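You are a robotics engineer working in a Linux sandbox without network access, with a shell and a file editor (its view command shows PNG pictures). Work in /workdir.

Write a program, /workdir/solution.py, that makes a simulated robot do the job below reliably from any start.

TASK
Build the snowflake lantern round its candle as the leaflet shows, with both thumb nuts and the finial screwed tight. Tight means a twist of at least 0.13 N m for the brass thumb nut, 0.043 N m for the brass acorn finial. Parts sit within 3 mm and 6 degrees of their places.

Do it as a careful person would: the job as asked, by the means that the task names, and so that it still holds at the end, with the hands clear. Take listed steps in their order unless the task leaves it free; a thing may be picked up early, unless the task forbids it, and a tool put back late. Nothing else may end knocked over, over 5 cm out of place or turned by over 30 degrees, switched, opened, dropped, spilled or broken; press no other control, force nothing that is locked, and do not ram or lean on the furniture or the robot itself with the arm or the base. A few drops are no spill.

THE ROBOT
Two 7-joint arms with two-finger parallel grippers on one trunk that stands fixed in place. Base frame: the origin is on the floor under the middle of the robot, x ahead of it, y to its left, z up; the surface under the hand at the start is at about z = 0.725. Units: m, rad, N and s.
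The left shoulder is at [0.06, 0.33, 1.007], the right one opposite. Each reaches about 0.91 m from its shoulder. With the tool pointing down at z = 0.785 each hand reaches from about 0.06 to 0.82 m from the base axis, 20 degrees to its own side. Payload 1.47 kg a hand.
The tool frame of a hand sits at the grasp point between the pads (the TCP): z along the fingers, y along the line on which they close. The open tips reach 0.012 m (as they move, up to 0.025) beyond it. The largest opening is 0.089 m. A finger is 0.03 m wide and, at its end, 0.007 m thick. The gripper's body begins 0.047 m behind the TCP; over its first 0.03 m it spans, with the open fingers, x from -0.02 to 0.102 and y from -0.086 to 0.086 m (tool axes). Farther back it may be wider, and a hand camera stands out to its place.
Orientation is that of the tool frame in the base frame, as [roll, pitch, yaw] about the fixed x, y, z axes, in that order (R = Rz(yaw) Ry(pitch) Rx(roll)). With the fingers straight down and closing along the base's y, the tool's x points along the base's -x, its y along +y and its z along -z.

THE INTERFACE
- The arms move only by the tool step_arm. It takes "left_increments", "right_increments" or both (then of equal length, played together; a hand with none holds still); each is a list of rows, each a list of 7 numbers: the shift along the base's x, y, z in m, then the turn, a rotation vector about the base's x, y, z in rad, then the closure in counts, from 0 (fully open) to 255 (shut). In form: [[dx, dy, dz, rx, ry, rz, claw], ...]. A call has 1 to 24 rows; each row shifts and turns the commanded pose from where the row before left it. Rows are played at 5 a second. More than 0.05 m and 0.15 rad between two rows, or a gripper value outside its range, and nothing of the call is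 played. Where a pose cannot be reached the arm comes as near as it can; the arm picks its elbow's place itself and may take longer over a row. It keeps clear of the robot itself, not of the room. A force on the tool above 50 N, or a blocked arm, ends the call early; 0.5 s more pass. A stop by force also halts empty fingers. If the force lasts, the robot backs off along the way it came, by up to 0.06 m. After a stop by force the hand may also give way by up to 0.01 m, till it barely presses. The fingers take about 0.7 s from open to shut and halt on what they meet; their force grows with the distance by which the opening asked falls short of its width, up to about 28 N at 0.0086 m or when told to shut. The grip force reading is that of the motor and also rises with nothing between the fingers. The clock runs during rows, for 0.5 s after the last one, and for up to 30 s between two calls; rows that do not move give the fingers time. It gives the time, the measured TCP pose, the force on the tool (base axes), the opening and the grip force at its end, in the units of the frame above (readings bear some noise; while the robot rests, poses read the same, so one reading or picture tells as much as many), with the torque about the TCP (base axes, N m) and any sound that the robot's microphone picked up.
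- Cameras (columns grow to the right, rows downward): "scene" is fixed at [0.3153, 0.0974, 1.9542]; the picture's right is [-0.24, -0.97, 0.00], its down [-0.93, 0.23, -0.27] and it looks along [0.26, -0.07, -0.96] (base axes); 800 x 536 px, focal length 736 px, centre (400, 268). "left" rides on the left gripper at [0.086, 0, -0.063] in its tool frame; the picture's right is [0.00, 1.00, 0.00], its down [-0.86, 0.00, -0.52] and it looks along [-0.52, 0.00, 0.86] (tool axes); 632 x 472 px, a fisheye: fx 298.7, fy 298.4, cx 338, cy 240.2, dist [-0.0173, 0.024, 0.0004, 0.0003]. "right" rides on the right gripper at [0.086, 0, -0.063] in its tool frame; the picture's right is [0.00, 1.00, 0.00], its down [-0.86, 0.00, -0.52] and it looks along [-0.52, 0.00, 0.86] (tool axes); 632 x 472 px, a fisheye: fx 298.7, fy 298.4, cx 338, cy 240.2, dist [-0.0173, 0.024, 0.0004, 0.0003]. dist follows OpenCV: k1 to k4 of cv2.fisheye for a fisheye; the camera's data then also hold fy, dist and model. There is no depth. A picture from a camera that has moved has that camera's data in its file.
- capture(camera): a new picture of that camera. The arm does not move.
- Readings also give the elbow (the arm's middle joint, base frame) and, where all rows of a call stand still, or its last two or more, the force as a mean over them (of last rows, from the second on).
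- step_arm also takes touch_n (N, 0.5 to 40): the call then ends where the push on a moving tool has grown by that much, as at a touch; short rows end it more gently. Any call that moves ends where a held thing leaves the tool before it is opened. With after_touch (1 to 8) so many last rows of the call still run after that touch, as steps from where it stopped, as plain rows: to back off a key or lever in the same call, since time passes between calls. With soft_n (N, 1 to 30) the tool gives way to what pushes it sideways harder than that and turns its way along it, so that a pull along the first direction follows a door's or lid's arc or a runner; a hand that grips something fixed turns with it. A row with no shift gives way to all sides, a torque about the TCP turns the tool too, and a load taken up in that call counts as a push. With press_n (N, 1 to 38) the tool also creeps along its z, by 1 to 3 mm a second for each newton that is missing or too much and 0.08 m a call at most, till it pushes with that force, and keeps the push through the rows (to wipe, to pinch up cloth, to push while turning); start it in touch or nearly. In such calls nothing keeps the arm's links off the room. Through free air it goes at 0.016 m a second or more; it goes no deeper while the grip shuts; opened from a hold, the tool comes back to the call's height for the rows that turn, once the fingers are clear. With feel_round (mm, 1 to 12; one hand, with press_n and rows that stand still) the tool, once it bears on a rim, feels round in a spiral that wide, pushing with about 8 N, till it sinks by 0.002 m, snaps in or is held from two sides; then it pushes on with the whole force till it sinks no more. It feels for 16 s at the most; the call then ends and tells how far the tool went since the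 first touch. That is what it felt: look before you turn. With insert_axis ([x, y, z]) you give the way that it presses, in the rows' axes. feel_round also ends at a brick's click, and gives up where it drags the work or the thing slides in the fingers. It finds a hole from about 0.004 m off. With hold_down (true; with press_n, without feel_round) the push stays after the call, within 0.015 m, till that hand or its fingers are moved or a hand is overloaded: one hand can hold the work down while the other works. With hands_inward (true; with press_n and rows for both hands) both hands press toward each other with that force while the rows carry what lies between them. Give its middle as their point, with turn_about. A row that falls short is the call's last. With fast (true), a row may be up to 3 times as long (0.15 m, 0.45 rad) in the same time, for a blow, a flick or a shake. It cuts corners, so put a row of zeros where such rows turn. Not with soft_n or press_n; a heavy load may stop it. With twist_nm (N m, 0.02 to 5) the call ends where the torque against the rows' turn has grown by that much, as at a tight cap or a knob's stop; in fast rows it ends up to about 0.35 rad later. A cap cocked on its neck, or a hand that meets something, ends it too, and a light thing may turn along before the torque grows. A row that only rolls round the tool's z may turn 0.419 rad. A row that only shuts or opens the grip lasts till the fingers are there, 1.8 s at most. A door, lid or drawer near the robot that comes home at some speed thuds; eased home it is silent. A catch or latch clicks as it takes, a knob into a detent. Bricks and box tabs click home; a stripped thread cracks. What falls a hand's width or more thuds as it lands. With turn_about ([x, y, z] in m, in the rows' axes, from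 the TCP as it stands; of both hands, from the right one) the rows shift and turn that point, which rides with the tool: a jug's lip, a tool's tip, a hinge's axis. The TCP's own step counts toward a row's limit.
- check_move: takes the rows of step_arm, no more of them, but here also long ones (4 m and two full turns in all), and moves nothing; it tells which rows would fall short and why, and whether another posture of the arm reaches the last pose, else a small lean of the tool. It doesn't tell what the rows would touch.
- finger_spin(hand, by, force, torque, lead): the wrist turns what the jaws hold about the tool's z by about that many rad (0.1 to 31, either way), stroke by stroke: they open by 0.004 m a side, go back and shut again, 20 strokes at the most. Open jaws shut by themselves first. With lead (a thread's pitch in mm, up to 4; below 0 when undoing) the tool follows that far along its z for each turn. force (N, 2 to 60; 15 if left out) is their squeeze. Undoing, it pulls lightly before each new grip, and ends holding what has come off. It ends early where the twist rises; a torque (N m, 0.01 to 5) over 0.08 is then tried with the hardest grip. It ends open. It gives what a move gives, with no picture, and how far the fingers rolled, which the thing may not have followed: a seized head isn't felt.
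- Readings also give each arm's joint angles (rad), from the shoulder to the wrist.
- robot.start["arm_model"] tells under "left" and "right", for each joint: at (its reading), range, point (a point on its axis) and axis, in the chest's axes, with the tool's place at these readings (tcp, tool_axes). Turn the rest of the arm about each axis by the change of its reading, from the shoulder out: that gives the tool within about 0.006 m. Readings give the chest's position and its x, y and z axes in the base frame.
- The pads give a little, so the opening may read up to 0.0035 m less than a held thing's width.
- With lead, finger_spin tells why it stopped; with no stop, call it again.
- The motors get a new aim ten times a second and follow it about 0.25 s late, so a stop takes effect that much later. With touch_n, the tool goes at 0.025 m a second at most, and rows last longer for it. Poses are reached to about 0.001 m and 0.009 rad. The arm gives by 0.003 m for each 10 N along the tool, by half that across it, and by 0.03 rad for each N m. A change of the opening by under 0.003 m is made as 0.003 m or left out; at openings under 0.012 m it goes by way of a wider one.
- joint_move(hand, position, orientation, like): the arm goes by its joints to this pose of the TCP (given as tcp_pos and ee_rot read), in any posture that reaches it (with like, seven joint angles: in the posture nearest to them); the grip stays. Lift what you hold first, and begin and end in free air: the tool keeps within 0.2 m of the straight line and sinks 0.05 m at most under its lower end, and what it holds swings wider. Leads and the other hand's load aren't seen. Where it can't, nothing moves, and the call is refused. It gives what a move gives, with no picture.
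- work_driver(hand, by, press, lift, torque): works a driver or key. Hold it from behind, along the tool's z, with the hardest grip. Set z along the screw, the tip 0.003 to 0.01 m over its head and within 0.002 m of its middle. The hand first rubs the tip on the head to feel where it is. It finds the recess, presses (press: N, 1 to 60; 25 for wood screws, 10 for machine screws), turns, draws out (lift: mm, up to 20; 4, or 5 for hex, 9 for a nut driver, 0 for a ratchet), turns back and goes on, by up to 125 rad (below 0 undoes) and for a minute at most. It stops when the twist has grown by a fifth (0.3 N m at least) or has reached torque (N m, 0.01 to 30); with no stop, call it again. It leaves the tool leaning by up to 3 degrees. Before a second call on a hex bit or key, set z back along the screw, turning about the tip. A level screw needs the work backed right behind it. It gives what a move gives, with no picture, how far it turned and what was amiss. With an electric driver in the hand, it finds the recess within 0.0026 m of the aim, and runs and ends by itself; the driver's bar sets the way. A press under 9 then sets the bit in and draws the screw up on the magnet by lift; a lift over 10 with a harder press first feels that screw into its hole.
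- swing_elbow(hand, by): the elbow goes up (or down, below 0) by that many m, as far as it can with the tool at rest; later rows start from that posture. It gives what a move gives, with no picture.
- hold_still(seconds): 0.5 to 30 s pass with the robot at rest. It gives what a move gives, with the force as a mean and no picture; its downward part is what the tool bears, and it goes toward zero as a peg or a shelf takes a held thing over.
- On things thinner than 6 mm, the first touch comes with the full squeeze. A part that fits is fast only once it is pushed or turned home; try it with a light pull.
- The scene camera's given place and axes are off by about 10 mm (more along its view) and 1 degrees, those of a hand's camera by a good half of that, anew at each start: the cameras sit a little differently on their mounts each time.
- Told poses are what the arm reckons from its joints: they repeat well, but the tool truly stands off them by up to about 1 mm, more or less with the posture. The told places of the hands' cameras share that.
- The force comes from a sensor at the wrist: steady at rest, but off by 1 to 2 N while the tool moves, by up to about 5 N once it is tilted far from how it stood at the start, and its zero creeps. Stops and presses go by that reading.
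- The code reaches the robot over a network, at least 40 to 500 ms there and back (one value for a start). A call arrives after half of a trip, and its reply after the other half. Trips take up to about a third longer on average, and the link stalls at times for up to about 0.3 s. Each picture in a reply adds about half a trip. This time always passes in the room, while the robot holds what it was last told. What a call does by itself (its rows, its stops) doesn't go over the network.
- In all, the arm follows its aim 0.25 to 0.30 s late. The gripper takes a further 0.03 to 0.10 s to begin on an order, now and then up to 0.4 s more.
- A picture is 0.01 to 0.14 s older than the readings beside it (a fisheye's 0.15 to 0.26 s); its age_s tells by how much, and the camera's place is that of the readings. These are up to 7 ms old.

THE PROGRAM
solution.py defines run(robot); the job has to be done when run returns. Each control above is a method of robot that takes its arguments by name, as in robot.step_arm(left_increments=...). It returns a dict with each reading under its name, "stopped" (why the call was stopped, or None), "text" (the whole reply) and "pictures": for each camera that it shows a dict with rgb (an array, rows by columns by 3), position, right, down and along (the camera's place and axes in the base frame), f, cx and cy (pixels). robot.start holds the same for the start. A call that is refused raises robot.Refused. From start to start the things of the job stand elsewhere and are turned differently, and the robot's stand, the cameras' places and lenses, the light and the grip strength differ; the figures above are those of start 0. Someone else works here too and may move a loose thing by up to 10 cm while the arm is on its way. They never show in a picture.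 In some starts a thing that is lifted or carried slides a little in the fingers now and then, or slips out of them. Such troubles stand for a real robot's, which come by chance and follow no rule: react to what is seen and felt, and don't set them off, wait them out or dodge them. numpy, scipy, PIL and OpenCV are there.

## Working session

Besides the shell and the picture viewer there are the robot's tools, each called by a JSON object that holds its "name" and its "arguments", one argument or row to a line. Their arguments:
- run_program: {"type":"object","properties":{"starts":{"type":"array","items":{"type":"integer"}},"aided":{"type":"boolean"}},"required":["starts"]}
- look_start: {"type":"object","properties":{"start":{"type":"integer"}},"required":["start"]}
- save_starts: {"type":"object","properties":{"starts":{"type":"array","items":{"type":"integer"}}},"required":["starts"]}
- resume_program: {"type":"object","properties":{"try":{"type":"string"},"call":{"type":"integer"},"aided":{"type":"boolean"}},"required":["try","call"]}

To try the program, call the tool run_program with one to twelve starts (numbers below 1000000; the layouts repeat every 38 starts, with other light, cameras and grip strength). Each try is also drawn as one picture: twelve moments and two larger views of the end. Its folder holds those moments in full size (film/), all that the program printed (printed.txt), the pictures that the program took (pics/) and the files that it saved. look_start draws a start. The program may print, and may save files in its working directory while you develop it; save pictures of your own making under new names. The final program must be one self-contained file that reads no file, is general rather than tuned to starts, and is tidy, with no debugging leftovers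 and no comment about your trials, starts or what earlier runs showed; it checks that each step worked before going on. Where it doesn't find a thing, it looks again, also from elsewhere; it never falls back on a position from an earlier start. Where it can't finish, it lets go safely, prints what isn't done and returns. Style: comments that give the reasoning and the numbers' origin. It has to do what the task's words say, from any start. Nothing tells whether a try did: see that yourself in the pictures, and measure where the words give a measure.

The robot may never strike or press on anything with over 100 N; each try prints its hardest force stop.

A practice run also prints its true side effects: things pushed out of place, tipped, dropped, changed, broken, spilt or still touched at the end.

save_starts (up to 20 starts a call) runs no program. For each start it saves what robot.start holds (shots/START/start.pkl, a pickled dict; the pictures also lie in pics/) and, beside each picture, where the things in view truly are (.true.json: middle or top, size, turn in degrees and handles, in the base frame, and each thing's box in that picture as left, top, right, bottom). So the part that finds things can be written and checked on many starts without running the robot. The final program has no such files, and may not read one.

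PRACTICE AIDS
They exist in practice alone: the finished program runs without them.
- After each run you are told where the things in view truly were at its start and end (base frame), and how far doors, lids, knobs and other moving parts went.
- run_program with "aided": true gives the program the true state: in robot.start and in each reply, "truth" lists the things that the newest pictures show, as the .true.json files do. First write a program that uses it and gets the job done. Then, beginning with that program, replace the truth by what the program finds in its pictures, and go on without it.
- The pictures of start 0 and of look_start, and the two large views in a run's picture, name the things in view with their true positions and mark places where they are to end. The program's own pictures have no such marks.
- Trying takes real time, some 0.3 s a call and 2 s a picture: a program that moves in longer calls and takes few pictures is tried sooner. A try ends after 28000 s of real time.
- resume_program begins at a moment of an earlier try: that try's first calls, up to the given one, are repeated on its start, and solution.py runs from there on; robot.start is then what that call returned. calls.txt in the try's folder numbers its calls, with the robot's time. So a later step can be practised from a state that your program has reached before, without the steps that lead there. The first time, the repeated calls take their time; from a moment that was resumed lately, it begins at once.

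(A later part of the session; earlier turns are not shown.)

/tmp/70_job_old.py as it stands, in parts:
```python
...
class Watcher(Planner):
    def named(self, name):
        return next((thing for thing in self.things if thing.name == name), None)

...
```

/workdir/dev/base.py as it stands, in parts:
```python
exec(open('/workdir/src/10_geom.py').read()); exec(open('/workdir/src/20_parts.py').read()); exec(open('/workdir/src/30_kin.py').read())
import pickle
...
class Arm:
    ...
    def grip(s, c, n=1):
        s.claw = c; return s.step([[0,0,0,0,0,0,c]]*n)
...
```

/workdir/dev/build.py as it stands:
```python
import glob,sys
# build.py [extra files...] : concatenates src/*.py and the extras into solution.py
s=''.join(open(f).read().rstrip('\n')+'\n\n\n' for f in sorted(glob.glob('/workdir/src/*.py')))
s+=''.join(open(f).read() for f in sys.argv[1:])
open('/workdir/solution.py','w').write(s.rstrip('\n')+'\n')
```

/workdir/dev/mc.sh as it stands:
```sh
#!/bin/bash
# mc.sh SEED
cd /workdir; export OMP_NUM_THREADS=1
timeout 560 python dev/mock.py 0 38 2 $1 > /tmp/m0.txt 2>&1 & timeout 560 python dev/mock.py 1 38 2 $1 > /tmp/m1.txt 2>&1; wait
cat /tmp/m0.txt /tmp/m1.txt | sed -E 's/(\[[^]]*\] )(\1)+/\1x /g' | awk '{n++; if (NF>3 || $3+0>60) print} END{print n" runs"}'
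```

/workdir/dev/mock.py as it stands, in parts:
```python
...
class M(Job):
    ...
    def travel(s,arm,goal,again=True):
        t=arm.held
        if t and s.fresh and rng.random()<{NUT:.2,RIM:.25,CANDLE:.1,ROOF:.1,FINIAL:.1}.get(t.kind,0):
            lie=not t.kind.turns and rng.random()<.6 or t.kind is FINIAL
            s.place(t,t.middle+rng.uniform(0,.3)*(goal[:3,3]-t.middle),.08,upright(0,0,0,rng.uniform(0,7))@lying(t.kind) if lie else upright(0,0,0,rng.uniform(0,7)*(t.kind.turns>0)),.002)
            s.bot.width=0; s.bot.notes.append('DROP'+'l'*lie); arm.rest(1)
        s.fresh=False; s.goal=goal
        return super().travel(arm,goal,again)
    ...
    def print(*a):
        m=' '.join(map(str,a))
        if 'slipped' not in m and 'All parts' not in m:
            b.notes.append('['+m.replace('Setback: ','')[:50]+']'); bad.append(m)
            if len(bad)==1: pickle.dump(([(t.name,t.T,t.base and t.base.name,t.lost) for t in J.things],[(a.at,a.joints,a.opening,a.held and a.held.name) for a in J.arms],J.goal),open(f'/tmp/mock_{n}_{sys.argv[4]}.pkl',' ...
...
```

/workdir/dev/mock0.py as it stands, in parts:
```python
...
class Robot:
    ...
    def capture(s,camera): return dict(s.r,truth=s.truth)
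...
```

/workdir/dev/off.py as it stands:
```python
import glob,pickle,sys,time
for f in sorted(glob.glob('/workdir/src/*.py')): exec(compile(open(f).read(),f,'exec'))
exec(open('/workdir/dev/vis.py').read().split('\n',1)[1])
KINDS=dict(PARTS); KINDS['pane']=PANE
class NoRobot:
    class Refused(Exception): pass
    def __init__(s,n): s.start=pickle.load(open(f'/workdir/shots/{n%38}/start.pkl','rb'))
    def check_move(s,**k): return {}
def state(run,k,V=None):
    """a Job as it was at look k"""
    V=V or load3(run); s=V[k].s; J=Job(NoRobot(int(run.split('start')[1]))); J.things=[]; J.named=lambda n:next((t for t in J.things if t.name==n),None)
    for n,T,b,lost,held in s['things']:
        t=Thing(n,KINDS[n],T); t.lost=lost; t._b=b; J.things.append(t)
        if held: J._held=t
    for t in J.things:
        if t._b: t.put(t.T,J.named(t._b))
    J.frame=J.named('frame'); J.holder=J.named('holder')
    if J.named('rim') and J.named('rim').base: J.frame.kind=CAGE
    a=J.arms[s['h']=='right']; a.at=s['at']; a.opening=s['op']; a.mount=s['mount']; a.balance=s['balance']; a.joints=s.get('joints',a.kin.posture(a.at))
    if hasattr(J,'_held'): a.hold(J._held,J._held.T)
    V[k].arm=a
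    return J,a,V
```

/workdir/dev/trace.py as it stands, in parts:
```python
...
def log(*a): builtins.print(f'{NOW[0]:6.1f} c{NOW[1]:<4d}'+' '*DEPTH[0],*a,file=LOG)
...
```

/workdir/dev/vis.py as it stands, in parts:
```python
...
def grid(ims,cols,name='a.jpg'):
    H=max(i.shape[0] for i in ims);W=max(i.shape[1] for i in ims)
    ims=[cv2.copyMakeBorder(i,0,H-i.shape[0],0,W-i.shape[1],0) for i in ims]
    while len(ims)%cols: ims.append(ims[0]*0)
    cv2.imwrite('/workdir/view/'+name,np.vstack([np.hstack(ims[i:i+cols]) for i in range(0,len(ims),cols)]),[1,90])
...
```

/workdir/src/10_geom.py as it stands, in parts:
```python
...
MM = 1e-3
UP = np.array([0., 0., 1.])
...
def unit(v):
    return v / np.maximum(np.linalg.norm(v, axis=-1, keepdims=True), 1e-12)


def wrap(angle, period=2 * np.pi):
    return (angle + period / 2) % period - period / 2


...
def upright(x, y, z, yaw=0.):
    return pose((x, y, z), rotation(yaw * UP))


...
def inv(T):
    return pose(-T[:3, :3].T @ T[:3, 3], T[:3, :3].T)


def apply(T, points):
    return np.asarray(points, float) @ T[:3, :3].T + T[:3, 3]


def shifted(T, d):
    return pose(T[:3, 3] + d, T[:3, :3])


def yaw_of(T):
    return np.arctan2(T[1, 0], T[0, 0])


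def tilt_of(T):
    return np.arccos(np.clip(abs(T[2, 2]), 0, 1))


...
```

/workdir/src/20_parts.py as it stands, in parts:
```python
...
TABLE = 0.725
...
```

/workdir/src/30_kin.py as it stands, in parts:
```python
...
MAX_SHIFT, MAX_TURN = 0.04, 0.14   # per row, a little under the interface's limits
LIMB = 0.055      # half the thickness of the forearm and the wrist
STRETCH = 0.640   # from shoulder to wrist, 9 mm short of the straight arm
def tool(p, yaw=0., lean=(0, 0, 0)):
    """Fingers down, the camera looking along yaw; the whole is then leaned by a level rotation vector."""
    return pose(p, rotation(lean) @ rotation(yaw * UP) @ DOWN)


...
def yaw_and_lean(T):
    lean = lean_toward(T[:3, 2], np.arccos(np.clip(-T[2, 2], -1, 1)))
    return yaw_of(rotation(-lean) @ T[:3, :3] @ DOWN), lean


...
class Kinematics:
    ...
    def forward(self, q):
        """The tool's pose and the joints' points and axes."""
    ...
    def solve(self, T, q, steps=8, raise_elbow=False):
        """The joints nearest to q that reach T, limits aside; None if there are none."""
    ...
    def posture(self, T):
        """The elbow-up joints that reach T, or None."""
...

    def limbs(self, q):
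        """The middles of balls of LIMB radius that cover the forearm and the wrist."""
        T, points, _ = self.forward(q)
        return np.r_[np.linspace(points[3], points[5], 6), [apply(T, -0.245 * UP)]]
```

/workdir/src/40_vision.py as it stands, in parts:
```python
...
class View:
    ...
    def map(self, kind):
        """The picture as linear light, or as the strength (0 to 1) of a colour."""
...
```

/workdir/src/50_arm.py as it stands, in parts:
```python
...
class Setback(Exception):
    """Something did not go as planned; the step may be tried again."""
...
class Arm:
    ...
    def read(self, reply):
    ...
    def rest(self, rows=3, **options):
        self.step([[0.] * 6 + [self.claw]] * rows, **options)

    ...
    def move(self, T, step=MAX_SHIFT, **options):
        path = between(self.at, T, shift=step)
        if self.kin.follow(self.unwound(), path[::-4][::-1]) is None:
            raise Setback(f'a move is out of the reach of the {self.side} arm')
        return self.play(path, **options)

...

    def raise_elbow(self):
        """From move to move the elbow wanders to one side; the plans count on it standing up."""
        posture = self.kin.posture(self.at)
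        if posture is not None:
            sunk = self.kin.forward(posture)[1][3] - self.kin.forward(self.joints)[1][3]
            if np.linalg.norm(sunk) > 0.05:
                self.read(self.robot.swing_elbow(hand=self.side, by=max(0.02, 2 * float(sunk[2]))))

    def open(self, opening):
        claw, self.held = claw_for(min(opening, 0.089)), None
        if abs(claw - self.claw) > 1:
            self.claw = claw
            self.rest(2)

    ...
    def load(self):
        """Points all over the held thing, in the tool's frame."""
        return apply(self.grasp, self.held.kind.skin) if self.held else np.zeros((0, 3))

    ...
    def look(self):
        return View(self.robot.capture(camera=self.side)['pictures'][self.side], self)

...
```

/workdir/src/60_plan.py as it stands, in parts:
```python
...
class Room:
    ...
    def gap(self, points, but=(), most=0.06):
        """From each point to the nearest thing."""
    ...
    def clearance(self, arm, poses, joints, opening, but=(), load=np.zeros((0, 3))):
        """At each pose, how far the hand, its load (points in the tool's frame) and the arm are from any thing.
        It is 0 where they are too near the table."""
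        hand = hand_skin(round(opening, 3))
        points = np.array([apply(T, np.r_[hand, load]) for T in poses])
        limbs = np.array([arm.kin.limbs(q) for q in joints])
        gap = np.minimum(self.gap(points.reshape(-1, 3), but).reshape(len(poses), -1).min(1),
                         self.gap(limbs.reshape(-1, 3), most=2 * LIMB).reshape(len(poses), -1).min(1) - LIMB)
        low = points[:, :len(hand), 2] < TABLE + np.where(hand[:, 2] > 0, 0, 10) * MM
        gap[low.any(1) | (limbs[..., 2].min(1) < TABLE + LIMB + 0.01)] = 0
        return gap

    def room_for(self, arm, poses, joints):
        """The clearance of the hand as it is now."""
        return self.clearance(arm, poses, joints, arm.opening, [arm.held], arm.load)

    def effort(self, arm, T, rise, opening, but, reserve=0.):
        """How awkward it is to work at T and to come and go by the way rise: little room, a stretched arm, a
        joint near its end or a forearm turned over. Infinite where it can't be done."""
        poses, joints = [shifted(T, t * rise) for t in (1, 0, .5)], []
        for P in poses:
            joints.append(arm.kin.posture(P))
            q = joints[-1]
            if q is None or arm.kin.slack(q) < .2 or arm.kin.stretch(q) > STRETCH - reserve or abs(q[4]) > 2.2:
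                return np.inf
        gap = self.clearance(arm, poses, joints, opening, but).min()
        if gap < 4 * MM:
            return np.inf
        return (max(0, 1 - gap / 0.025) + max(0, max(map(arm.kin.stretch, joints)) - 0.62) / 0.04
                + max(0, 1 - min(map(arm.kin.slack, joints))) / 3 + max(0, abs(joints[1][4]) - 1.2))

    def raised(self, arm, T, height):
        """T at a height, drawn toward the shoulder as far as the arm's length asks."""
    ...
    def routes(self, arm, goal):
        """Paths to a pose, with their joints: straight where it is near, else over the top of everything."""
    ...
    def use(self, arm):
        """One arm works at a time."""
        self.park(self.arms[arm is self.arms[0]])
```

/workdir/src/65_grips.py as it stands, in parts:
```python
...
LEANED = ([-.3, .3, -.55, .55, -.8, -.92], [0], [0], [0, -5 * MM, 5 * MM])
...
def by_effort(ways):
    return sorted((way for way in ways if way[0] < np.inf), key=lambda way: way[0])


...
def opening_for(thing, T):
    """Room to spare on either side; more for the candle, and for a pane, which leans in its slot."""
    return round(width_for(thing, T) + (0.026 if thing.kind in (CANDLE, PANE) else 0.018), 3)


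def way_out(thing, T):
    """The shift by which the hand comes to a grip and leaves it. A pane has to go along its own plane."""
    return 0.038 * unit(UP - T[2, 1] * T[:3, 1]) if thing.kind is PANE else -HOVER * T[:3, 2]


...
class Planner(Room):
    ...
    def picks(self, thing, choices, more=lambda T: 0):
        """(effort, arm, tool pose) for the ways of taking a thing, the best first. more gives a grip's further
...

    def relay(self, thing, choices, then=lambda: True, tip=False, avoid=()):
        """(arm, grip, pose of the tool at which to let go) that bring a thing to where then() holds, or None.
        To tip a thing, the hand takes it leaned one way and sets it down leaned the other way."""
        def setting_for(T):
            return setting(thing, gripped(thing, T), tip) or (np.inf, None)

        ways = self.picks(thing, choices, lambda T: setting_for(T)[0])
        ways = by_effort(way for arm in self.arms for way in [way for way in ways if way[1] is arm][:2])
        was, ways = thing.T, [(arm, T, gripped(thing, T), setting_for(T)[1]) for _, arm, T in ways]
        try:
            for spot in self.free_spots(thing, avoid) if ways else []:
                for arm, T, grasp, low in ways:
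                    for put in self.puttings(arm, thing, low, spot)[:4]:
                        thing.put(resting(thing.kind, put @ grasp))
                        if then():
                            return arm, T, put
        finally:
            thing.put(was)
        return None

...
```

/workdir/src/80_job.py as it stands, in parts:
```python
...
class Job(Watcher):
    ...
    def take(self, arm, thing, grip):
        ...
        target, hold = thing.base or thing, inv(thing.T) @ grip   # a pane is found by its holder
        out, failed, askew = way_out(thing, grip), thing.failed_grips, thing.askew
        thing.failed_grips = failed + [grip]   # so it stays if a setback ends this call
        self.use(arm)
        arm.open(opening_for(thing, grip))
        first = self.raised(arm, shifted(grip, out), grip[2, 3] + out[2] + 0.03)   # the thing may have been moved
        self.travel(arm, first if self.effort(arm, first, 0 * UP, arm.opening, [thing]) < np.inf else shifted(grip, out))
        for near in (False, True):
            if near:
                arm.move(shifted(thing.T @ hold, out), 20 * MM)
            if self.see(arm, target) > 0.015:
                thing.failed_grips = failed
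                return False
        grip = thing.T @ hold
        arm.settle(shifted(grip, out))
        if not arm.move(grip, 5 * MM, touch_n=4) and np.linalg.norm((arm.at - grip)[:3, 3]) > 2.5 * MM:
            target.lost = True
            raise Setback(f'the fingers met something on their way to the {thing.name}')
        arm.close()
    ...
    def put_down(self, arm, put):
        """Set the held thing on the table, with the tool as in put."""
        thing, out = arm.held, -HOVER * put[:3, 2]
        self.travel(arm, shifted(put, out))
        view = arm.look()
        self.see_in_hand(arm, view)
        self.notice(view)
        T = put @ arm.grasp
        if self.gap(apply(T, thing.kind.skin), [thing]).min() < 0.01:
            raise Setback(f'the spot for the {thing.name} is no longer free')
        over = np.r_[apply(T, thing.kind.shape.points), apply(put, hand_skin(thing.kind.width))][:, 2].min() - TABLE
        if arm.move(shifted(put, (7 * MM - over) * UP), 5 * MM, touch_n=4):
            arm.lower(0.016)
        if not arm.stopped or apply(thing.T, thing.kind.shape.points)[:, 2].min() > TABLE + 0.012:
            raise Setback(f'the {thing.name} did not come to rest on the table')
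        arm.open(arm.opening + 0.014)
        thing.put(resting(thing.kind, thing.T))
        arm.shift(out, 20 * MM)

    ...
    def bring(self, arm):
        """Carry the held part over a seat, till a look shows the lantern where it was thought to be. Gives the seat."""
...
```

View /workdir/runs/032_start21/film.png

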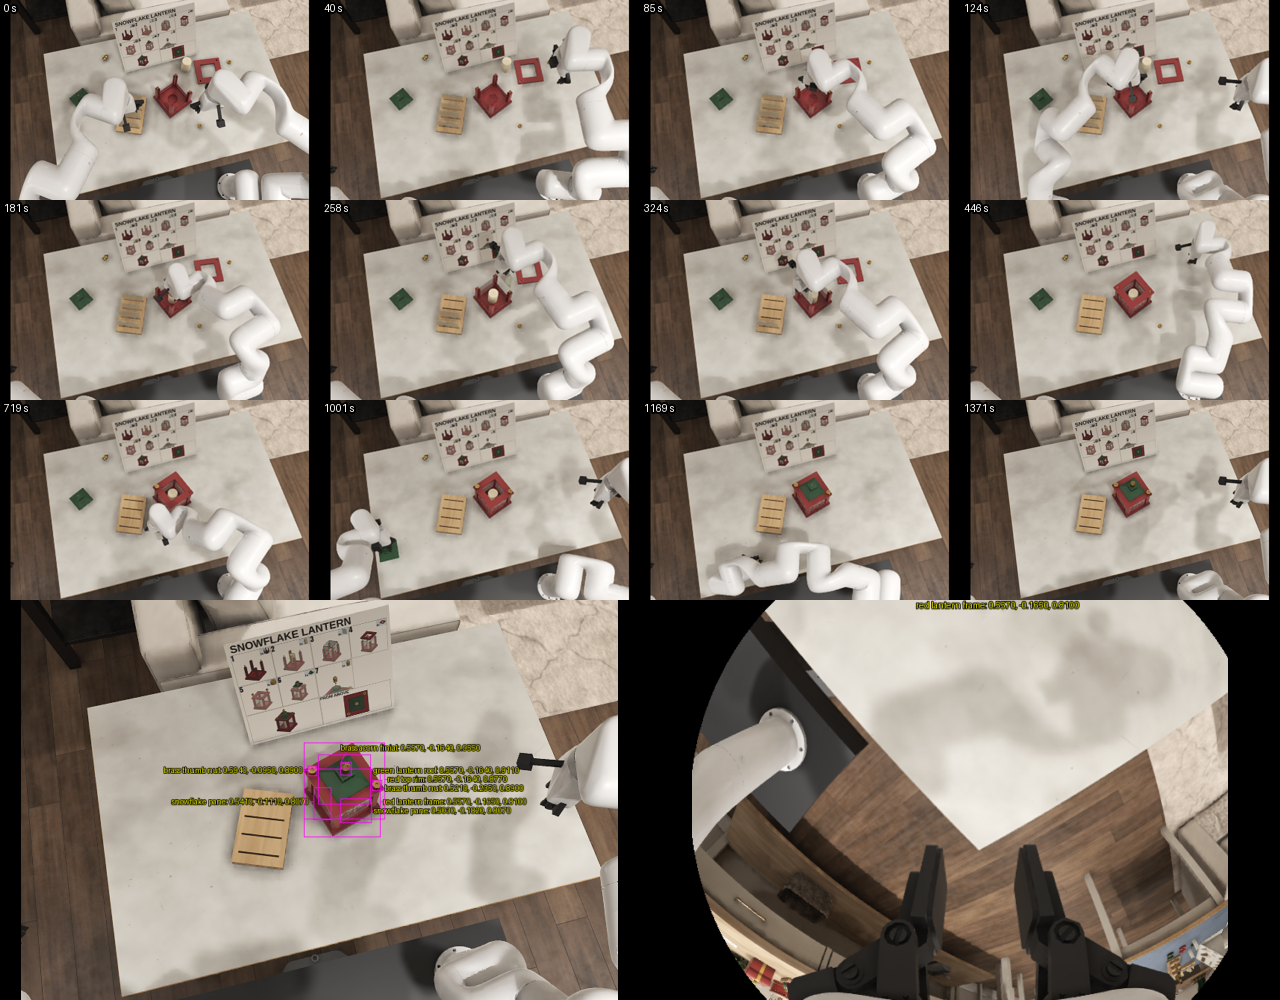

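```bash
cd /workdir; cat > dev/t33.py <<'E'
exec(open('/workdir/dev/off.py').read())
def balls(kin,q):
    T,p,a=kin.forward(q); out=[]
    for origin,y,z,B in ((p[3],a[3],a[4],B4),(p[5],a[5],a[4],B5),(p[5],a[5],a[6],B6)):
        F=np.array([np.cross(y,z),y,z]); out+=[(origin+np.array(b[:3])*MM@F,b[3]*MM) for b in B]
    return out
exec(open('/workdir/dev/balls.txt').read())
ims=[]
for n in map(int,sys.argv[1:]):
    st=pickle.load(open(f'/workdir/shots/{n}/start.pkl','rb')); pic=st['pictures']['scene']; sc=1.5
    im=cv2.resize(np.asarray(pic['rgb'],'u1')[...,::-1],None,fx=sc,fy=sc,interpolation=cv2.INTER_CUBIC); im=(255*(im/255.)**1.6).astype('u1')
    R=np.array([pic['right'],pic['down'],pic['along']])
    for h in('left','right'):
        kin=Kinematics(st['arm_model'][h],np.array(st['chest position'])); q=np.array(st[h+'_joint angles'])
        if n==int(sys.argv[1]):
            T,p,a=kin.forward(q)
            for nm,o,y,z,t in(('wrist in 4',p[3],a[3],a[4],p[5]),('tcp in 6',p[5],a[5],a[6],T[:3,3])): print(h,nm,(np.array([np.cross(y,z),y,z])@(t-o)).round(4))
        for k,(c,r) in enumerate(balls(kin,q)):
            c=R@(c-pic['position']); u=(c[:2]/c[2]*pic['f']+[pic['cx'],pic['cy']])*sc
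            cv2.circle(im,tuple(u.round().astype(int).tolist()),int(round(r/c[2]*pic['f']*sc)),(0,160,0) if k<len(B4) else (255,0,0) if k<len(B4)+len(B5) else (0,0,255),1,cv2.LINE_AA)
    ims.append(im[250:])
grid(ims,1)
E
cat > dev/balls.txt <<'E'
B4=[(0,0,0,50),(0,50,0,50),(0,-50,0,50)]
B5=[(0,0,-200,45),(0,0,-150,45),(0,-60,-60,45),(0,-60,0,45)]
B6=[(0,0,0,45),(76,0,0,45),(76,0,60,45)]
E
python dev/t33.py 0 5 9
```

```text
left wrist in 4 [ 0.0776 -0.     -0.3426]
left tcp in 6 [ 0.0759  0.     -0.2468]
right wrist in 4 [-0.0776 -0.      0.3425]
right tcp in 6 [-0.076   0.      0.2468]
```

View /workdir/view/a.jpg

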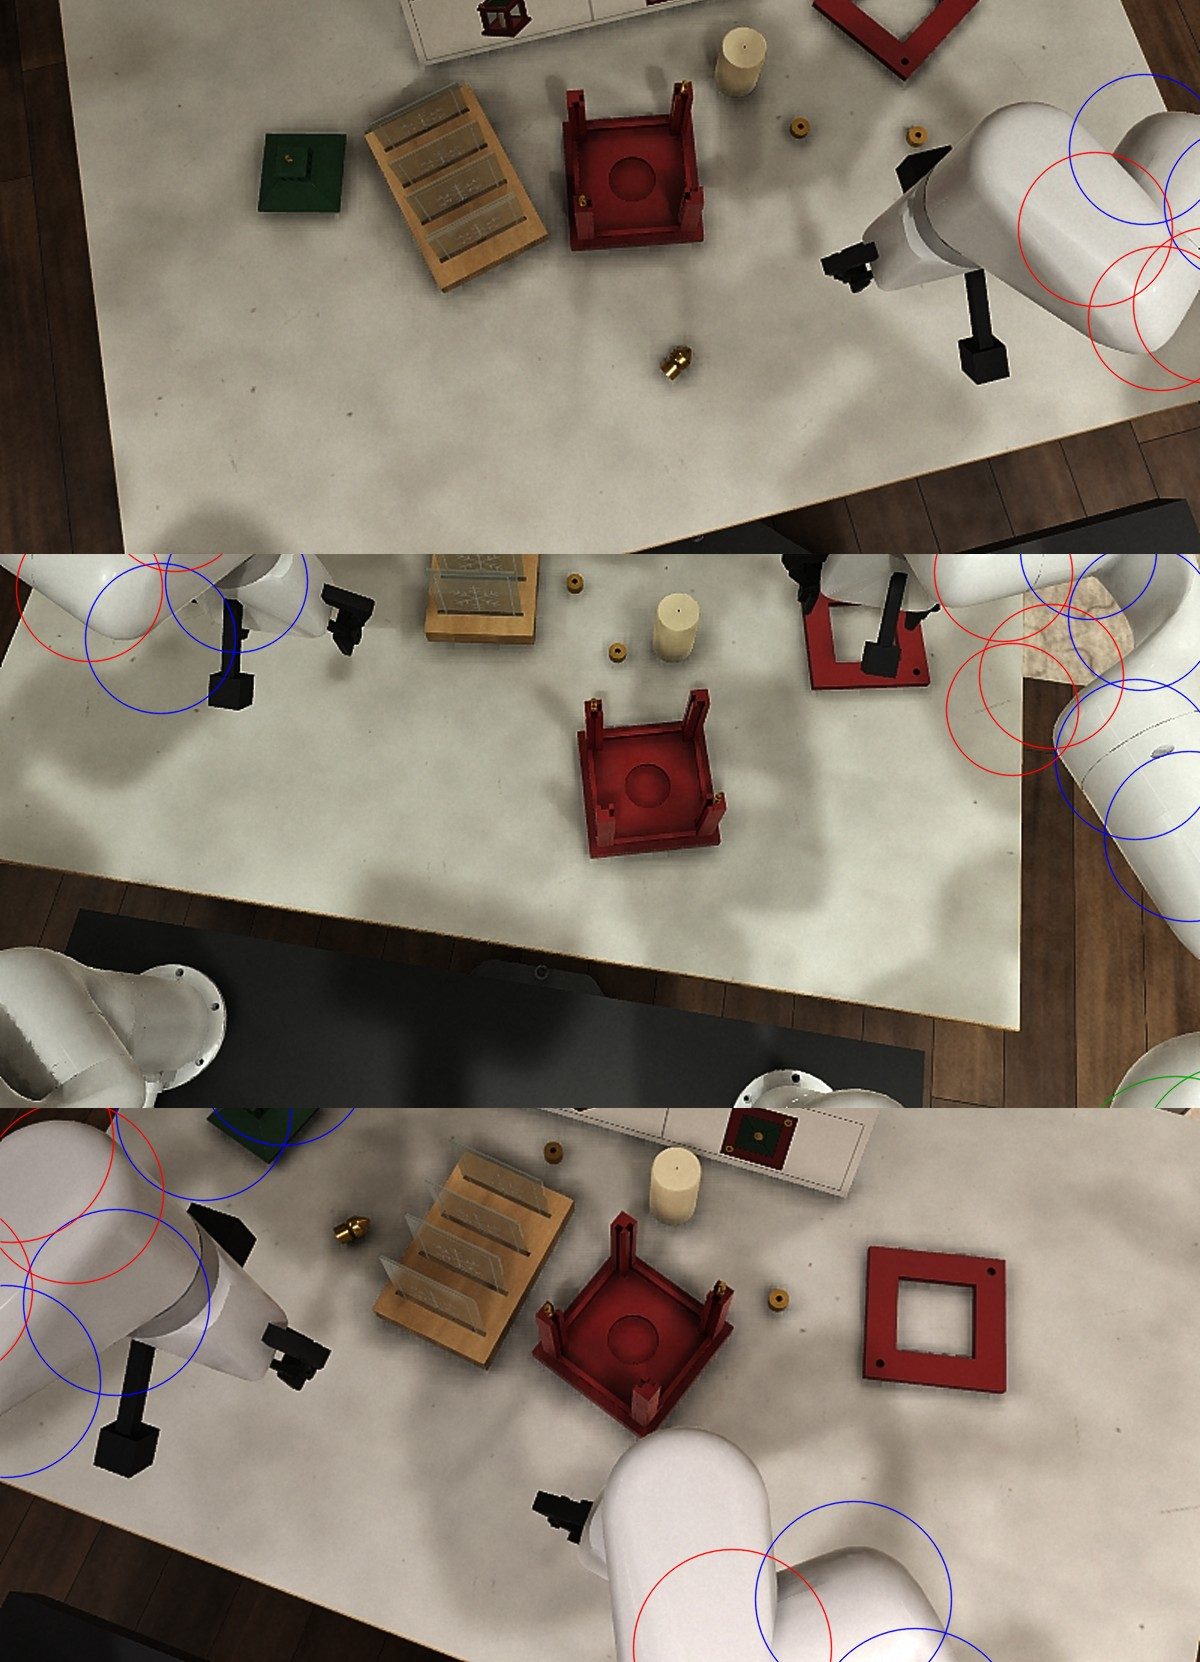

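```bash
cd /workdir; cat > dev/armshots.py <<'E'

def run(robot):
    import pickle
    J=Job(robot); out=[]
    for arm in J.arms[::-1]:
        J.use(arm); s=np.sign(arm.kin.shoulder[1])
        for p,yaw,lean in (((.5,-.05*s,.98),0,(0,0,0)),((.5,-.05*s,.98),1.5,(.7*s,0,0)),((.5,.3*s,1.0),1.5,(.8*s,0,0)),((.55,.0,1.0),1.5,(0,-.8,0))):
            with suppress(Setback):
                J.travel(arm,tool(p,yaw,lean)); pic=robot.capture(camera='scene')['pictures']['scene']
                out.append((arm.side,arm.joints,pic))
    pickle.dump((robot.start['arm_model'],robot.start['chest position'],out),open('arm.pkl','wb'))
E
python dev/build.py dev/armshots.py
```

```text
(no output)
```

{"name": "run_program", "arguments": {
  "starts": [27],
  "aided": true
}}

```text
start 27: the program ran to its end; ended at 46 s after 24 calls; force stops 0; side effects: none; picture: runs/033_start27/film.png
truly, at the start (base frame, m): red lantern frame middle [0.462, 0.001, 0.81], turned -155.0 degrees; cream church candle middle [0.648, -0.204, 0.772], turned 117.0 degrees; snowflake pane middle [0.574, 0.183, 0.793], turned -90.0 degrees; snowflake pane middle [0.622, 0.183, 0.793], turned -90.0 degrees; snowflake pane middle [0.666, 0.182, 0.793], turned -90.0 degrees; snowflake pane middle [0.714, 0.182, 0.793], turned -90.0 degrees; red top rim middle [0.707, -0.404, 0.731], turned 75.0 degrees; green lantern roof middle [0.69, 0.341, 0.761], turned -1.0 degrees; brass thumb nut middle [0.708, -0.049, 0.732], turned 71.0 degrees; brass thumb nut middle [0.383, -0.138, 0.732], turned 155.0 degrees; brass acorn finial middle [0.424, 0.154, 0.737], turned -165.0 degrees
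truly, at the end (base frame, m): red lantern frame middle [0.462, 0.001, 0.81], turned -155.0 degrees; cream church candle middle [0.648, -0.204, 0.772], turned 117.0 degrees; snowflake pane middle [0.574, 0.183, 0.793], turned -90.0 degrees; snowflake pane middle [0.622, 0.183, 0.793], turned -90.0 degrees; snowflake pane middle [0.666, 0.182, 0.793], turned -90.0 degrees; snowflake pane middle [0.714, 0.182, 0.793], turned -90.0 degrees; red top rim middle [0.707, -0.404, 0.731], turned 75.0 degrees; green lantern roof middle [0.69, 0.341, 0.761], turned -1.0 degrees; brass thumb nut middle [0.708, -0.049, 0.732], turned 71.0 degrees; brass thumb nut middle [0.383, -0.138, 0.732], turned 155.0 degrees; brass acorn finial middle [0.424, 0.154, 0.737], turned -165.0 degrees; pane holder middle [0.644, 0.182, 0.739], turned -90.0 degrees; snowflake lantern leaflet middle [0.885, -0.04, 0.858], turned -91.0 degrees
```

```bash
cd /workdir; cat > dev/t33.py <<'E'
exec(open('/workdir/dev/off.py').read())
def balls(kin,q):
    T,p,a=kin.forward(q); out=[]
    z4=a[4]*np.sign(a[4]@(p[5]-p[3])); y4=unit(np.cross(z4,p[5]-p[3])); z6=T[:3,2]; y6=unit(np.cross(z6,T[:3,3]-p[5]))
    for origin,y,z,B in ((p[3],y4,z4,B4),(p[5],y6,z4,B5),(p[5],y6,z6,B6)):
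        F=np.array([np.cross(y,z),y,z]); out+=[(origin+np.array(b[:3])*MM@F,b[3]*MM) for b in B]
    return out
exec(open('/workdir/dev/balls.txt').read())
model,chest,S=pickle.load(open('/workdir/runs/033_start27/arm.pkl','rb')); ims=[]
for h,q,pic in S:
    im=np.asarray(pic['rgb'],'u1')[...,::-1]; im=(255*(im/255.)**1.6).astype('u1').copy()
    R=np.array([pic['right'],pic['down'],pic['along']]); kin=Kinematics(model[h],np.array(chest))
    for k,(c,r) in enumerate(balls(kin,q)):
        c=R@(c-pic['position']); u=(c[:2]/c[2]*pic['f']+[pic['cx'],pic['cy']])
        cv2.circle(im,tuple(u.round().astype(int).tolist()),int(round(r/c[2]*pic['f'])),(0,160,0) if k<len(B4) else (255,0,0) if k<len(B4)+len(B5) else (0,0,255),1,cv2.LINE_AA)
    ims.append(im[120:])
grid(ims,2)
E
cat > dev/balls.txt <<'E'
B4=[(0,0,0,50),(0,50,0,50),(77,50,0,50),(77,0,100,50)]
B5=[(0,0,-190,50),(0,30,-130,50),(0,60,-60,45),(0,60,0,45)]
B6=[(0,0,0,45),(76,0,0,45),(76,0,60,45)]
E
python dev/t33.py
```

```text
(no output)
```

View /workdir/view/a.jpg

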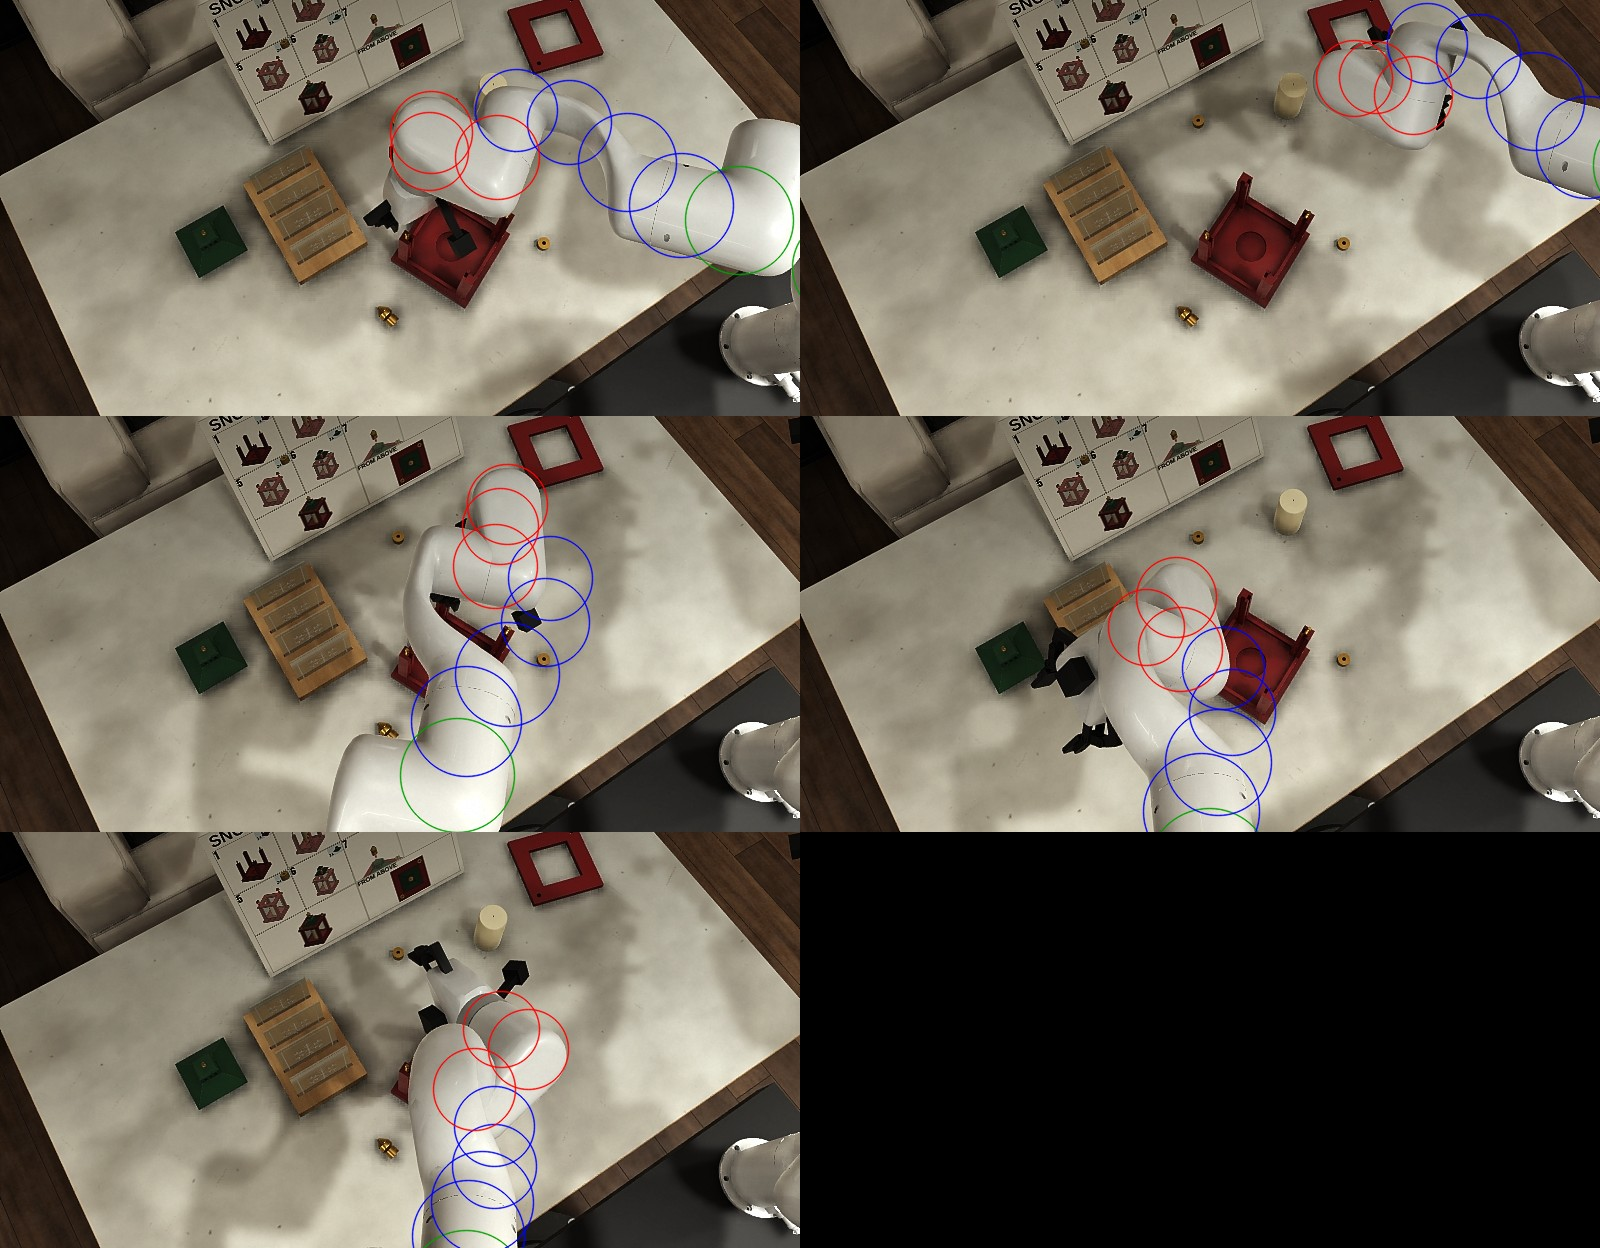

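```bash
cd /workdir; python - <<'E'
f='src/30_kin.py'; s=open(f).read()
a=s.index('    def limbs(')
s=s[:a]+'''    def limbs(self, q):
        """The middles of balls of LIMB radius that cover the forearm, the yoke that holds the wrist from the outer
        side, and the wrist (measured in the scene camera's pictures)."""
        T, points, axes = self.forward(q)
        back = axes[4] * np.sign(axes[4] @ (points[3] - points[5]))
        outward = unit(np.cross(T[:3, 3] - points[5], T[:3, 2])) * np.sign(self.shoulder[1])
        forearm = np.array([(300, 0), (240, 0), (180, 0), (125, 35), (65, 60), (0, 60), (0, 0)]) * MM
        return np.r_[points[5] + forearm @ [back, outward], [apply(T, -0.245 * UP)]]


'''
open(f,'w').write(s)
E
cat > dev/t32.py <<'E'
exec(open('/workdir/dev/off.py').read())
np.set_printoptions(precision=3,suppress=True,linewidth=160)
J,a,V=state('032_start21',57)
T=shifted(a.at,[.0015,.0145,.0017]); x=a.kin.solve(T,a.joints); print('gap at the touch',J.gap(a.kin.limbs(x),most=.3)-LIMB)
goal=a.at.copy(); real=a.joints
def home(a):
    a.joints=np.array([-0.606, -0.358, -0.024, 2.131, -0.005, 1.372, -1.564]); a.at=a.kin.forward(a.joints)[0]
def show(J,a,goal):
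    for path,joints in J.routes(a,goal):
        ends = np.min([[np.linalg.norm(T[:3, 3] - E[:3, 3]) for T in path] for E in (a.at, goal)], 0); g=J.room_for(a,path,joints)
        sh=g/np.minimum(0.03, 0.004 + ends / 4); print(len(path),joints[-1],'share %.2f at %d'%(sh.min(),sh.argmin()),path[sh.argmin()][:3,3])
home(a); print('real',real); show(J,a,goal)
for run,k,p,yaw in(('032_start28',54,(0.3807,0.0410,0.7564),0.8),('032_start32',60,(0.3386,0.0388,0.7564),-3.7)):
    J,a,V=state(run,k); home(a); t=J.named('finial')
    G=min((T for e,b,T in J.picks(t,LEANED) if b is a),key=lambda T:np.linalg.norm(T[:3,3]-p)+abs(wrap(yaw_of(T)-np.radians(yaw)))+abs(tilt_of(T)-.3))
    out=way_out(t,G); first=J.raised(a,shifted(G,out),G[2,3]+out[2]+.03); print(run,G[:3,3],np.degrees(yaw_of(G)),G[:3,2],a.kin.posture(first),J.effort(a,first,0*UP,a.opening,[t]))
    show(J,a,first)
    for h in (.9,1.,1.06):
        print(h,a.kin.posture(J.raised(a,tool(first[:3,3],yaw_and_lean(first)[0]),h)))
E
python dev/t32.py
```

```text
gap at the touch [0.173 0.124 0.084 0.035 0.01  0.002 0.053 0.097]
real [ 0.129  1.077  0.698  1.482 -0.572  0.094 -0.271]
25 [ 0.112  1.091  0.718  1.473 -0.649  0.106 -0.214] share -2.66 at 24 [0.633 0.177 0.817]
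26 [ 0.107  1.096  0.724  1.47  -0.669  0.11  -0.2  ] share -2.69 at 25 [0.633 0.177 0.817]
31 [ 0.046  1.16   0.819  1.437 -0.917  0.17  -0.043] share -2.51 at 30 [0.633 0.177 0.817]
30 [ 0.126  1.078  0.7    1.48  -0.585  0.096 -0.259] share -2.46 at 29 [0.633 0.177 0.817]
25 [ 0.271  0.979  0.565  1.516  0.114  0.055 -0.798] share 1.83 at 2 [ 0.402 -0.441  1.053]
30 [ 0.132  1.073  0.692  1.484 -0.558  0.091 -0.279] share -2.35 at 29 [0.633 0.177 0.817]
24 [ 0.112  1.091  0.718  1.473 -0.648  0.106 -0.215] share -2.65 at 23 [0.633 0.177 0.817]
26 [ 0.27   0.979  0.565  1.516  0.112  0.055 -0.796] share 1.83 at 3 [ 0.402 -0.441  1.053]
032_start28 [0.381 0.041 0.756] 0.8368931931248172 [-0.295 -0.004 -0.955] [0.755 0.43  0.    1.862 0.228 1.085 0.61 ] inf
21 [-1.6   -0.658  2.196  1.82   0.728  1.284  0.277] share 0.00 at 20 [0.394 0.041 0.829]
23 [-1.578 -0.679  2.163  1.818  0.752  1.3    0.263] share 0.00 at 22 [0.394 0.041 0.829]
27 [-1.368 -1.186  1.659  1.767  1.217  1.717  0.037] share 0.00 at 26 [0.394 0.041 0.829]
25 [-1.595 -0.663  2.189  1.82   0.733  1.288  0.274] share 0.00 at 24 [0.394 0.041 0.829]
20 [-0.053  0.657  0.945  1.856 -0.336  1.11   1.008] share 0.00 at 19 [0.394 0.041 0.829]
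24 [-1.579 -0.678  2.164  1.818  0.751  1.3    0.263] share 0.00 at 23 [0.394 0.041 0.829]
20 [-1.6   -0.658  2.197  1.82   0.727  1.284  0.278] share 0.00 at 19 [0.394 0.041 0.829]
21 [-0.053  0.658  0.946  1.856 -0.337  1.11   1.009] share 0.00 at 20 [0.394 0.041 0.829]
0.9 [ 0.838  0.17   0.     2.033 -0.     0.938  0.823]
1.0 [ 0.838  0.08   0.     1.851 -0.     1.211  0.823]
1.06 [ 0.838  0.069  0.     1.693 -0.     1.38   0.823]
032_start32 [0.339 0.039 0.756] -3.7307564057906393 [-0.295  0.019 -0.955] [0.805 0.325 0.    2.025 0.271 1.006 0.699] inf
21 [-1.351 -0.666  1.998  1.971  0.841  1.281  0.31 ] share 0.00 at 20 [0.352 0.038 0.829]
23 [-1.326 -0.705  1.957  1.967  0.877  1.311  0.288] share 0.00 at 22 [0.352 0.038 0.829]
27 [-1.215 -1.351  1.504  1.916  1.363  1.857  0.072] share 0.00 at 26 [0.352 0.038 0.829]
25 [-1.352 -0.665  1.999  1.971  0.839  1.281  0.31 ] share 0.00 at 24 [0.352 0.038 0.829]
20 [-0.147  0.589  1.049  2.023 -0.311  1.015  1.125] share 0.00 at 19 [0.352 0.038 0.829]
24 [-1.341 -0.681  1.981  1.97   0.855  1.293  0.301] share 0.00 at 23 [0.352 0.038 0.829]
20 [-1.351 -0.666  1.998  1.971  0.84   1.281  0.31 ] share 0.00 at 19 [0.352 0.038 0.829]
21 [-0.145  0.587  1.046  2.023 -0.308  1.014  1.123] share 0.00 at 20 [0.352 0.038 0.829]
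0.9 [0.9   0.079 0.    2.15  0.    0.913 0.965]
1.0 [ 0.9   -0.019  0.     1.967  0.     1.194  0.965]
1.06 [ 0.9   -0.034  0.     1.812  0.     1.363  0.965]
```

```bash
cd /workdir; python - <<'E'
def sub(f,a,b):
    s=open(f).read(); assert s.count(a)==1,(f,a,s.count(a)); open(f,'w').write(s.replace(a,b))
sub('src/30_kin.py',"LIMB = 0.055      # half the thickness of the forearm and the wrist","LIMB = 0.063      # half the thickness of the forearm and the wrist, with 8 mm to spare")
f='src/60_plan.py'
sub(f,'''        limbs = np.array([arm.kin.limbs(q) for q in joints])
        gap = np.minimum(self.gap(points.reshape(-1, 3), but).reshape(len(poses), -1).min(1),
                         self.gap(limbs.reshape(-1, 3), most=2 * LIMB).reshape(len(poses), -1).min(1) - LIMB)
        low = points[:, :len(hand), 2] < TABLE + np.where(hand[:, 2] > 0, 0, 10) * MM
        gap[low.any(1) | (limbs[..., 2].min(1) < TABLE + LIMB + 0.01)] = 0
        return gap
''','''        gap = self.gap(points.reshape(-1, 3), but).reshape(len(poses), -1).min(1)
        gap[(points[:, :len(hand), 2] < TABLE + np.where(hand[:, 2] > 0, 0, 10) * MM).any(1)] = 0
        return np.minimum(gap, self.elbow_room(arm, joints))

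    def elbow_room(self, arm, joints):
        """In each posture, how far the forearm and the wrist are from the table or any thing."""
        limbs = np.concatenate([arm.kin.limbs(q) for q in joints])
        return np.minimum(self.gap(limbs, most=2 * LIMB), limbs[:, 2] - TABLE).reshape(len(joints), -1).min(1) - LIMB

    def mind_arm(self, arm, T):
        """Before a short way down to T: the arm may stand otherwise than planned, and come too near something."""
        def cramped(room):
            q = arm.kin.solve(T, arm.joints)
            return q is not None and self.elbow_room(arm, [q])[0] < room

        if cramped(0.02):
            arm.raise_elbow(0.01)
        if cramped(0):
            raise Setback(f'the {arm.side} forearm has no room')
''')
sub(f,'''"""At each pose, how far the hand, its load (points in the tool's frame) and the arm are from any thing.
        It is 0 where they are too near the table."""''','''"""At each pose, how far the hand, its load (points in the tool's frame) and the arm are from any thing.
        It is 0 where the hand is too near the table."""''')
f='src/50_arm.py'
sub(f,"    def raise_elbow(self):","    def raise_elbow(self, tolerance=0.05):")
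sub(f,"np.linalg.norm(sunk) > 0.05:","np.linalg.norm(sunk) > tolerance:")
f='src/80_job.py'
sub(f,'''            if near:
                arm.move(''','''            if near:
                self.mind_arm(arm, thing.T @ hold)
                arm.move(''')
sub(f,'''        over = np.r_[apply(T, thing''','''        self.mind_arm(arm, put)
        over = np.r_[apply(T, thing''')
E
bash dev/mc.sh 2
```

```text
28 ok 24s canL panL panL panL panR11 rimR nutR INV othR17 m-other nut othL othL INV othR52 J othR17 othR m-nut nutR52 nutR52 nutL45 J nutR J m-roof rooL17 rooL17 rooR J finL finR17 J [no free way for the right arm] finR17 J [no free way for the right arm] m-finial finR finL finL31 finL
38 runs
```

```bash
cd /workdir; python - <<'E'
def sub(f,a,b):
    s=open(f).read(); assert s.count(a)==1,(f,a,s.count(a)); open(f,'w').write(s.replace(a,b))
f='src/60_plan.py'
sub(f,"def effort(self, arm, T, rise, opening, but, reserve=0.):","def effort(self, arm, T, rise, opening, but, reserve=0., room=4 * MM):")
sub(f,"        if gap < 4 * MM:\n            return np.inf","        if gap < room:\n            return np.inf")
f='src/65_grips.py'
sub(f,'''    def relay(self, thing, choices, then=lambda: True, tip=False, avoid=()):
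        """(arm, grip, pose of the tool at which to let go) that bring a thing to where then() holds, or None.
''','''    def relay(self, thing, choices, then=None, tip=False, avoid=()):
        """(arm, grip, pose of the tool at which to let go) that bring a thing to where then() finds a roomy grip.
''')
sub(f,'''        ways = self.picks(thing, choices, lambda T: setting_for(T)[0])''','''        def roomy(arm, T, *_):
            return self.effort(arm, T, 2 * way_out(thing, T), opening_for(thing, T), [thing], room=0.012) < np.inf

        ways = self.picks(thing, choices, lambda T: setting_for(T)[0])''')
sub(f,"                        if then():\n","                        if not then or (way := then()) and roomy(*way):\n")
E
bash dev/mc.sh 2;  bash dev/mc.sh 5
```

```text
38 runs
Still running in the background as job /tmp/bash_jobs.1000/2246305386b2 (pid 7093).
```

```bash
cd /workdir; cat /tmp/bash_jobs.1000/2246305386b2/stdout; grep build_in runs/032_start25/log.txt; cat > dev/s_drop.py <<'E'
def stage(J=J,cfg=cfg):
    todo=list(cfg['drops']); bring=J.bring
    def drop(arm):
        t=arm.held
        if t.name==cfg['what'] and todo:
            name,dx,dy,h=todo.pop(0); p=J.named(name).middle
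            T=shifted(arm.at,np.array([p[0]+dx,p[1]+dy,TABLE+h])-t.T[:3,3])
            ways=by_effort((J.effort(arm,P,0*UP,arm.opening,[t]),P) for P in [upright(p[0]+dx,p[1]+dy,TABLE+h,y)@inv(arm.grasp) for y in np.arange(12)*.52])
            log('STAGE',name,dx,dy,len(ways))
            if not ways: return drop(arm)
            J.travel(arm,ways[0][1]); arm.open(arm.opening+.03); arm.rest(5); t.lost=t.fell=True
            arm.look(); log('TRUTH',[(x['name'][:9],x['centre'],x['tilt'],x['yaw']) for x in TRUTH[0] or [] if cfg['what'].split()[-1] in x['name']])
            raise Setback('staged')
        return bring(arm)
    J.bring=drop
    J.run()
stage()
E
```

```text
38 runs
13 ok 23s fraL m-candle canR canR panL panL panL panL rimR m-nut nutR nutR17 nutL [a move is out of the reach of the left arm] nutL INV othR17 m-other nut othR othR nutL52 nutR17 nutR m-roof rooL17 rooL17 rooL finL17 finR
19 FAIL 11s  the right arm] [no free way for the right arm] x [Not built in: candle, pane, pane, pane, pane, rim,]
38 runs
 122.3 c67   build_in candle
 166.5 c96   build_in pane
 220.1 c124  build_in pane
 269.5 c152  build_in pane
 315.1 c180  build_in pane
 368.5 c212  build_in rim
 408.2 c239  build_in nut
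 609.2 c271  build_in other nut
 792.3 c305  build_in roof
 833.0 c333  build_in finial
```

```bash
cd /workdir; cat dev/m2.py; sed -i 's/\[-420:\]/[-420:] if len(sys.argv)<7 else " ".join(b.notes)[:600]/' dev/mock.py; sed -i "s/' '.join(b.notes)\[-420:\] if len(sys.argv)<7 else \" \".join(b.notes)\[:600\] if bad/(' '.join(b.notes)[-420:] if len(sys.argv)<7 else ' '.join(b.notes)[:600]) if bad/" dev/mock.py; python dev/mock.py 19 20 1 5 v v
```

```text
exec(open('/workdir/dev/mock.py').read().split("\nif __name__")[0])
def restore(n,seed):
    b,J=make(n); TH,A,goal=pickle.load(open(f'/tmp/mock_{n}_{seed}.pkl','rb')); J.named=lambda n:next((t for t in J.things if t.name==n),None)
    for t,(name,T,base,lost) in zip(J.things,TH): t.put(T); t.lost=lost
    for t,(name,T,base,lost) in zip(J.things,TH):
        if base: t.put(T,J.named(base))
    if J.built(RIM): J.frame.kind=CAGE
    for a,(at,q,op,held) in zip(J.arms,A):
        a.at,a.joints,a.opening=at,q,op
        if held: a.hold(J.named(held),J.named(held).T)
    return J,goal
def top(J,name='a.jpg',extra=()):
    im=np.full((600,900,3),255,'u1')
    px=lambda p:np.c_[450-p[:,1]*650,680-p[:,0]*650].astype('i4')
    for t in J.things:
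        for s in t.kind.shape.solids: cv2.polylines(im,[cv2.convexHull(px(apply(t.T,s.reshape(-1,3))))],True,(0,0,200) if t.kind.colour=='red' else (0,120,0))
    for p in extra:
        for u in px(p): cv2.circle(im,tuple(map(int,u)),1,(255,0,0))
    return im
def why(J,arm,goal):
    print('at',arm.at[:3,3],np.degrees(yaw_and_lean(arm.at)[0]).round(),np.degrees(tilt_of(arm.at)).round(),arm.joints,'goal',goal[:3,3],np.degrees(yaw_and_lean(goal)[0]).round(),np.degrees(tilt_of(goal)).round(),arm.kin.posture(goal))
    for path,joints in J.routes(arm,goal): g=J.room_for(arm,path,joints); print(len(path),joints[-1],g.min().round(3),g.argmin())
19 FAIL 13s m-candle canL17 canR [no free way for the right arm] [no free way for the right arm] [no free way for the right arm] [no free way for the right arm] [no free way for the right arm] [no free way for the right arm] [no free way for the right arm] [no free way for the right arm] [no free way for the right arm] [no free way for the right arm] [no free way for the right arm] [no free way for the right arm] [Not built in: candle, pane, pane, pane, pane, rim,]
```

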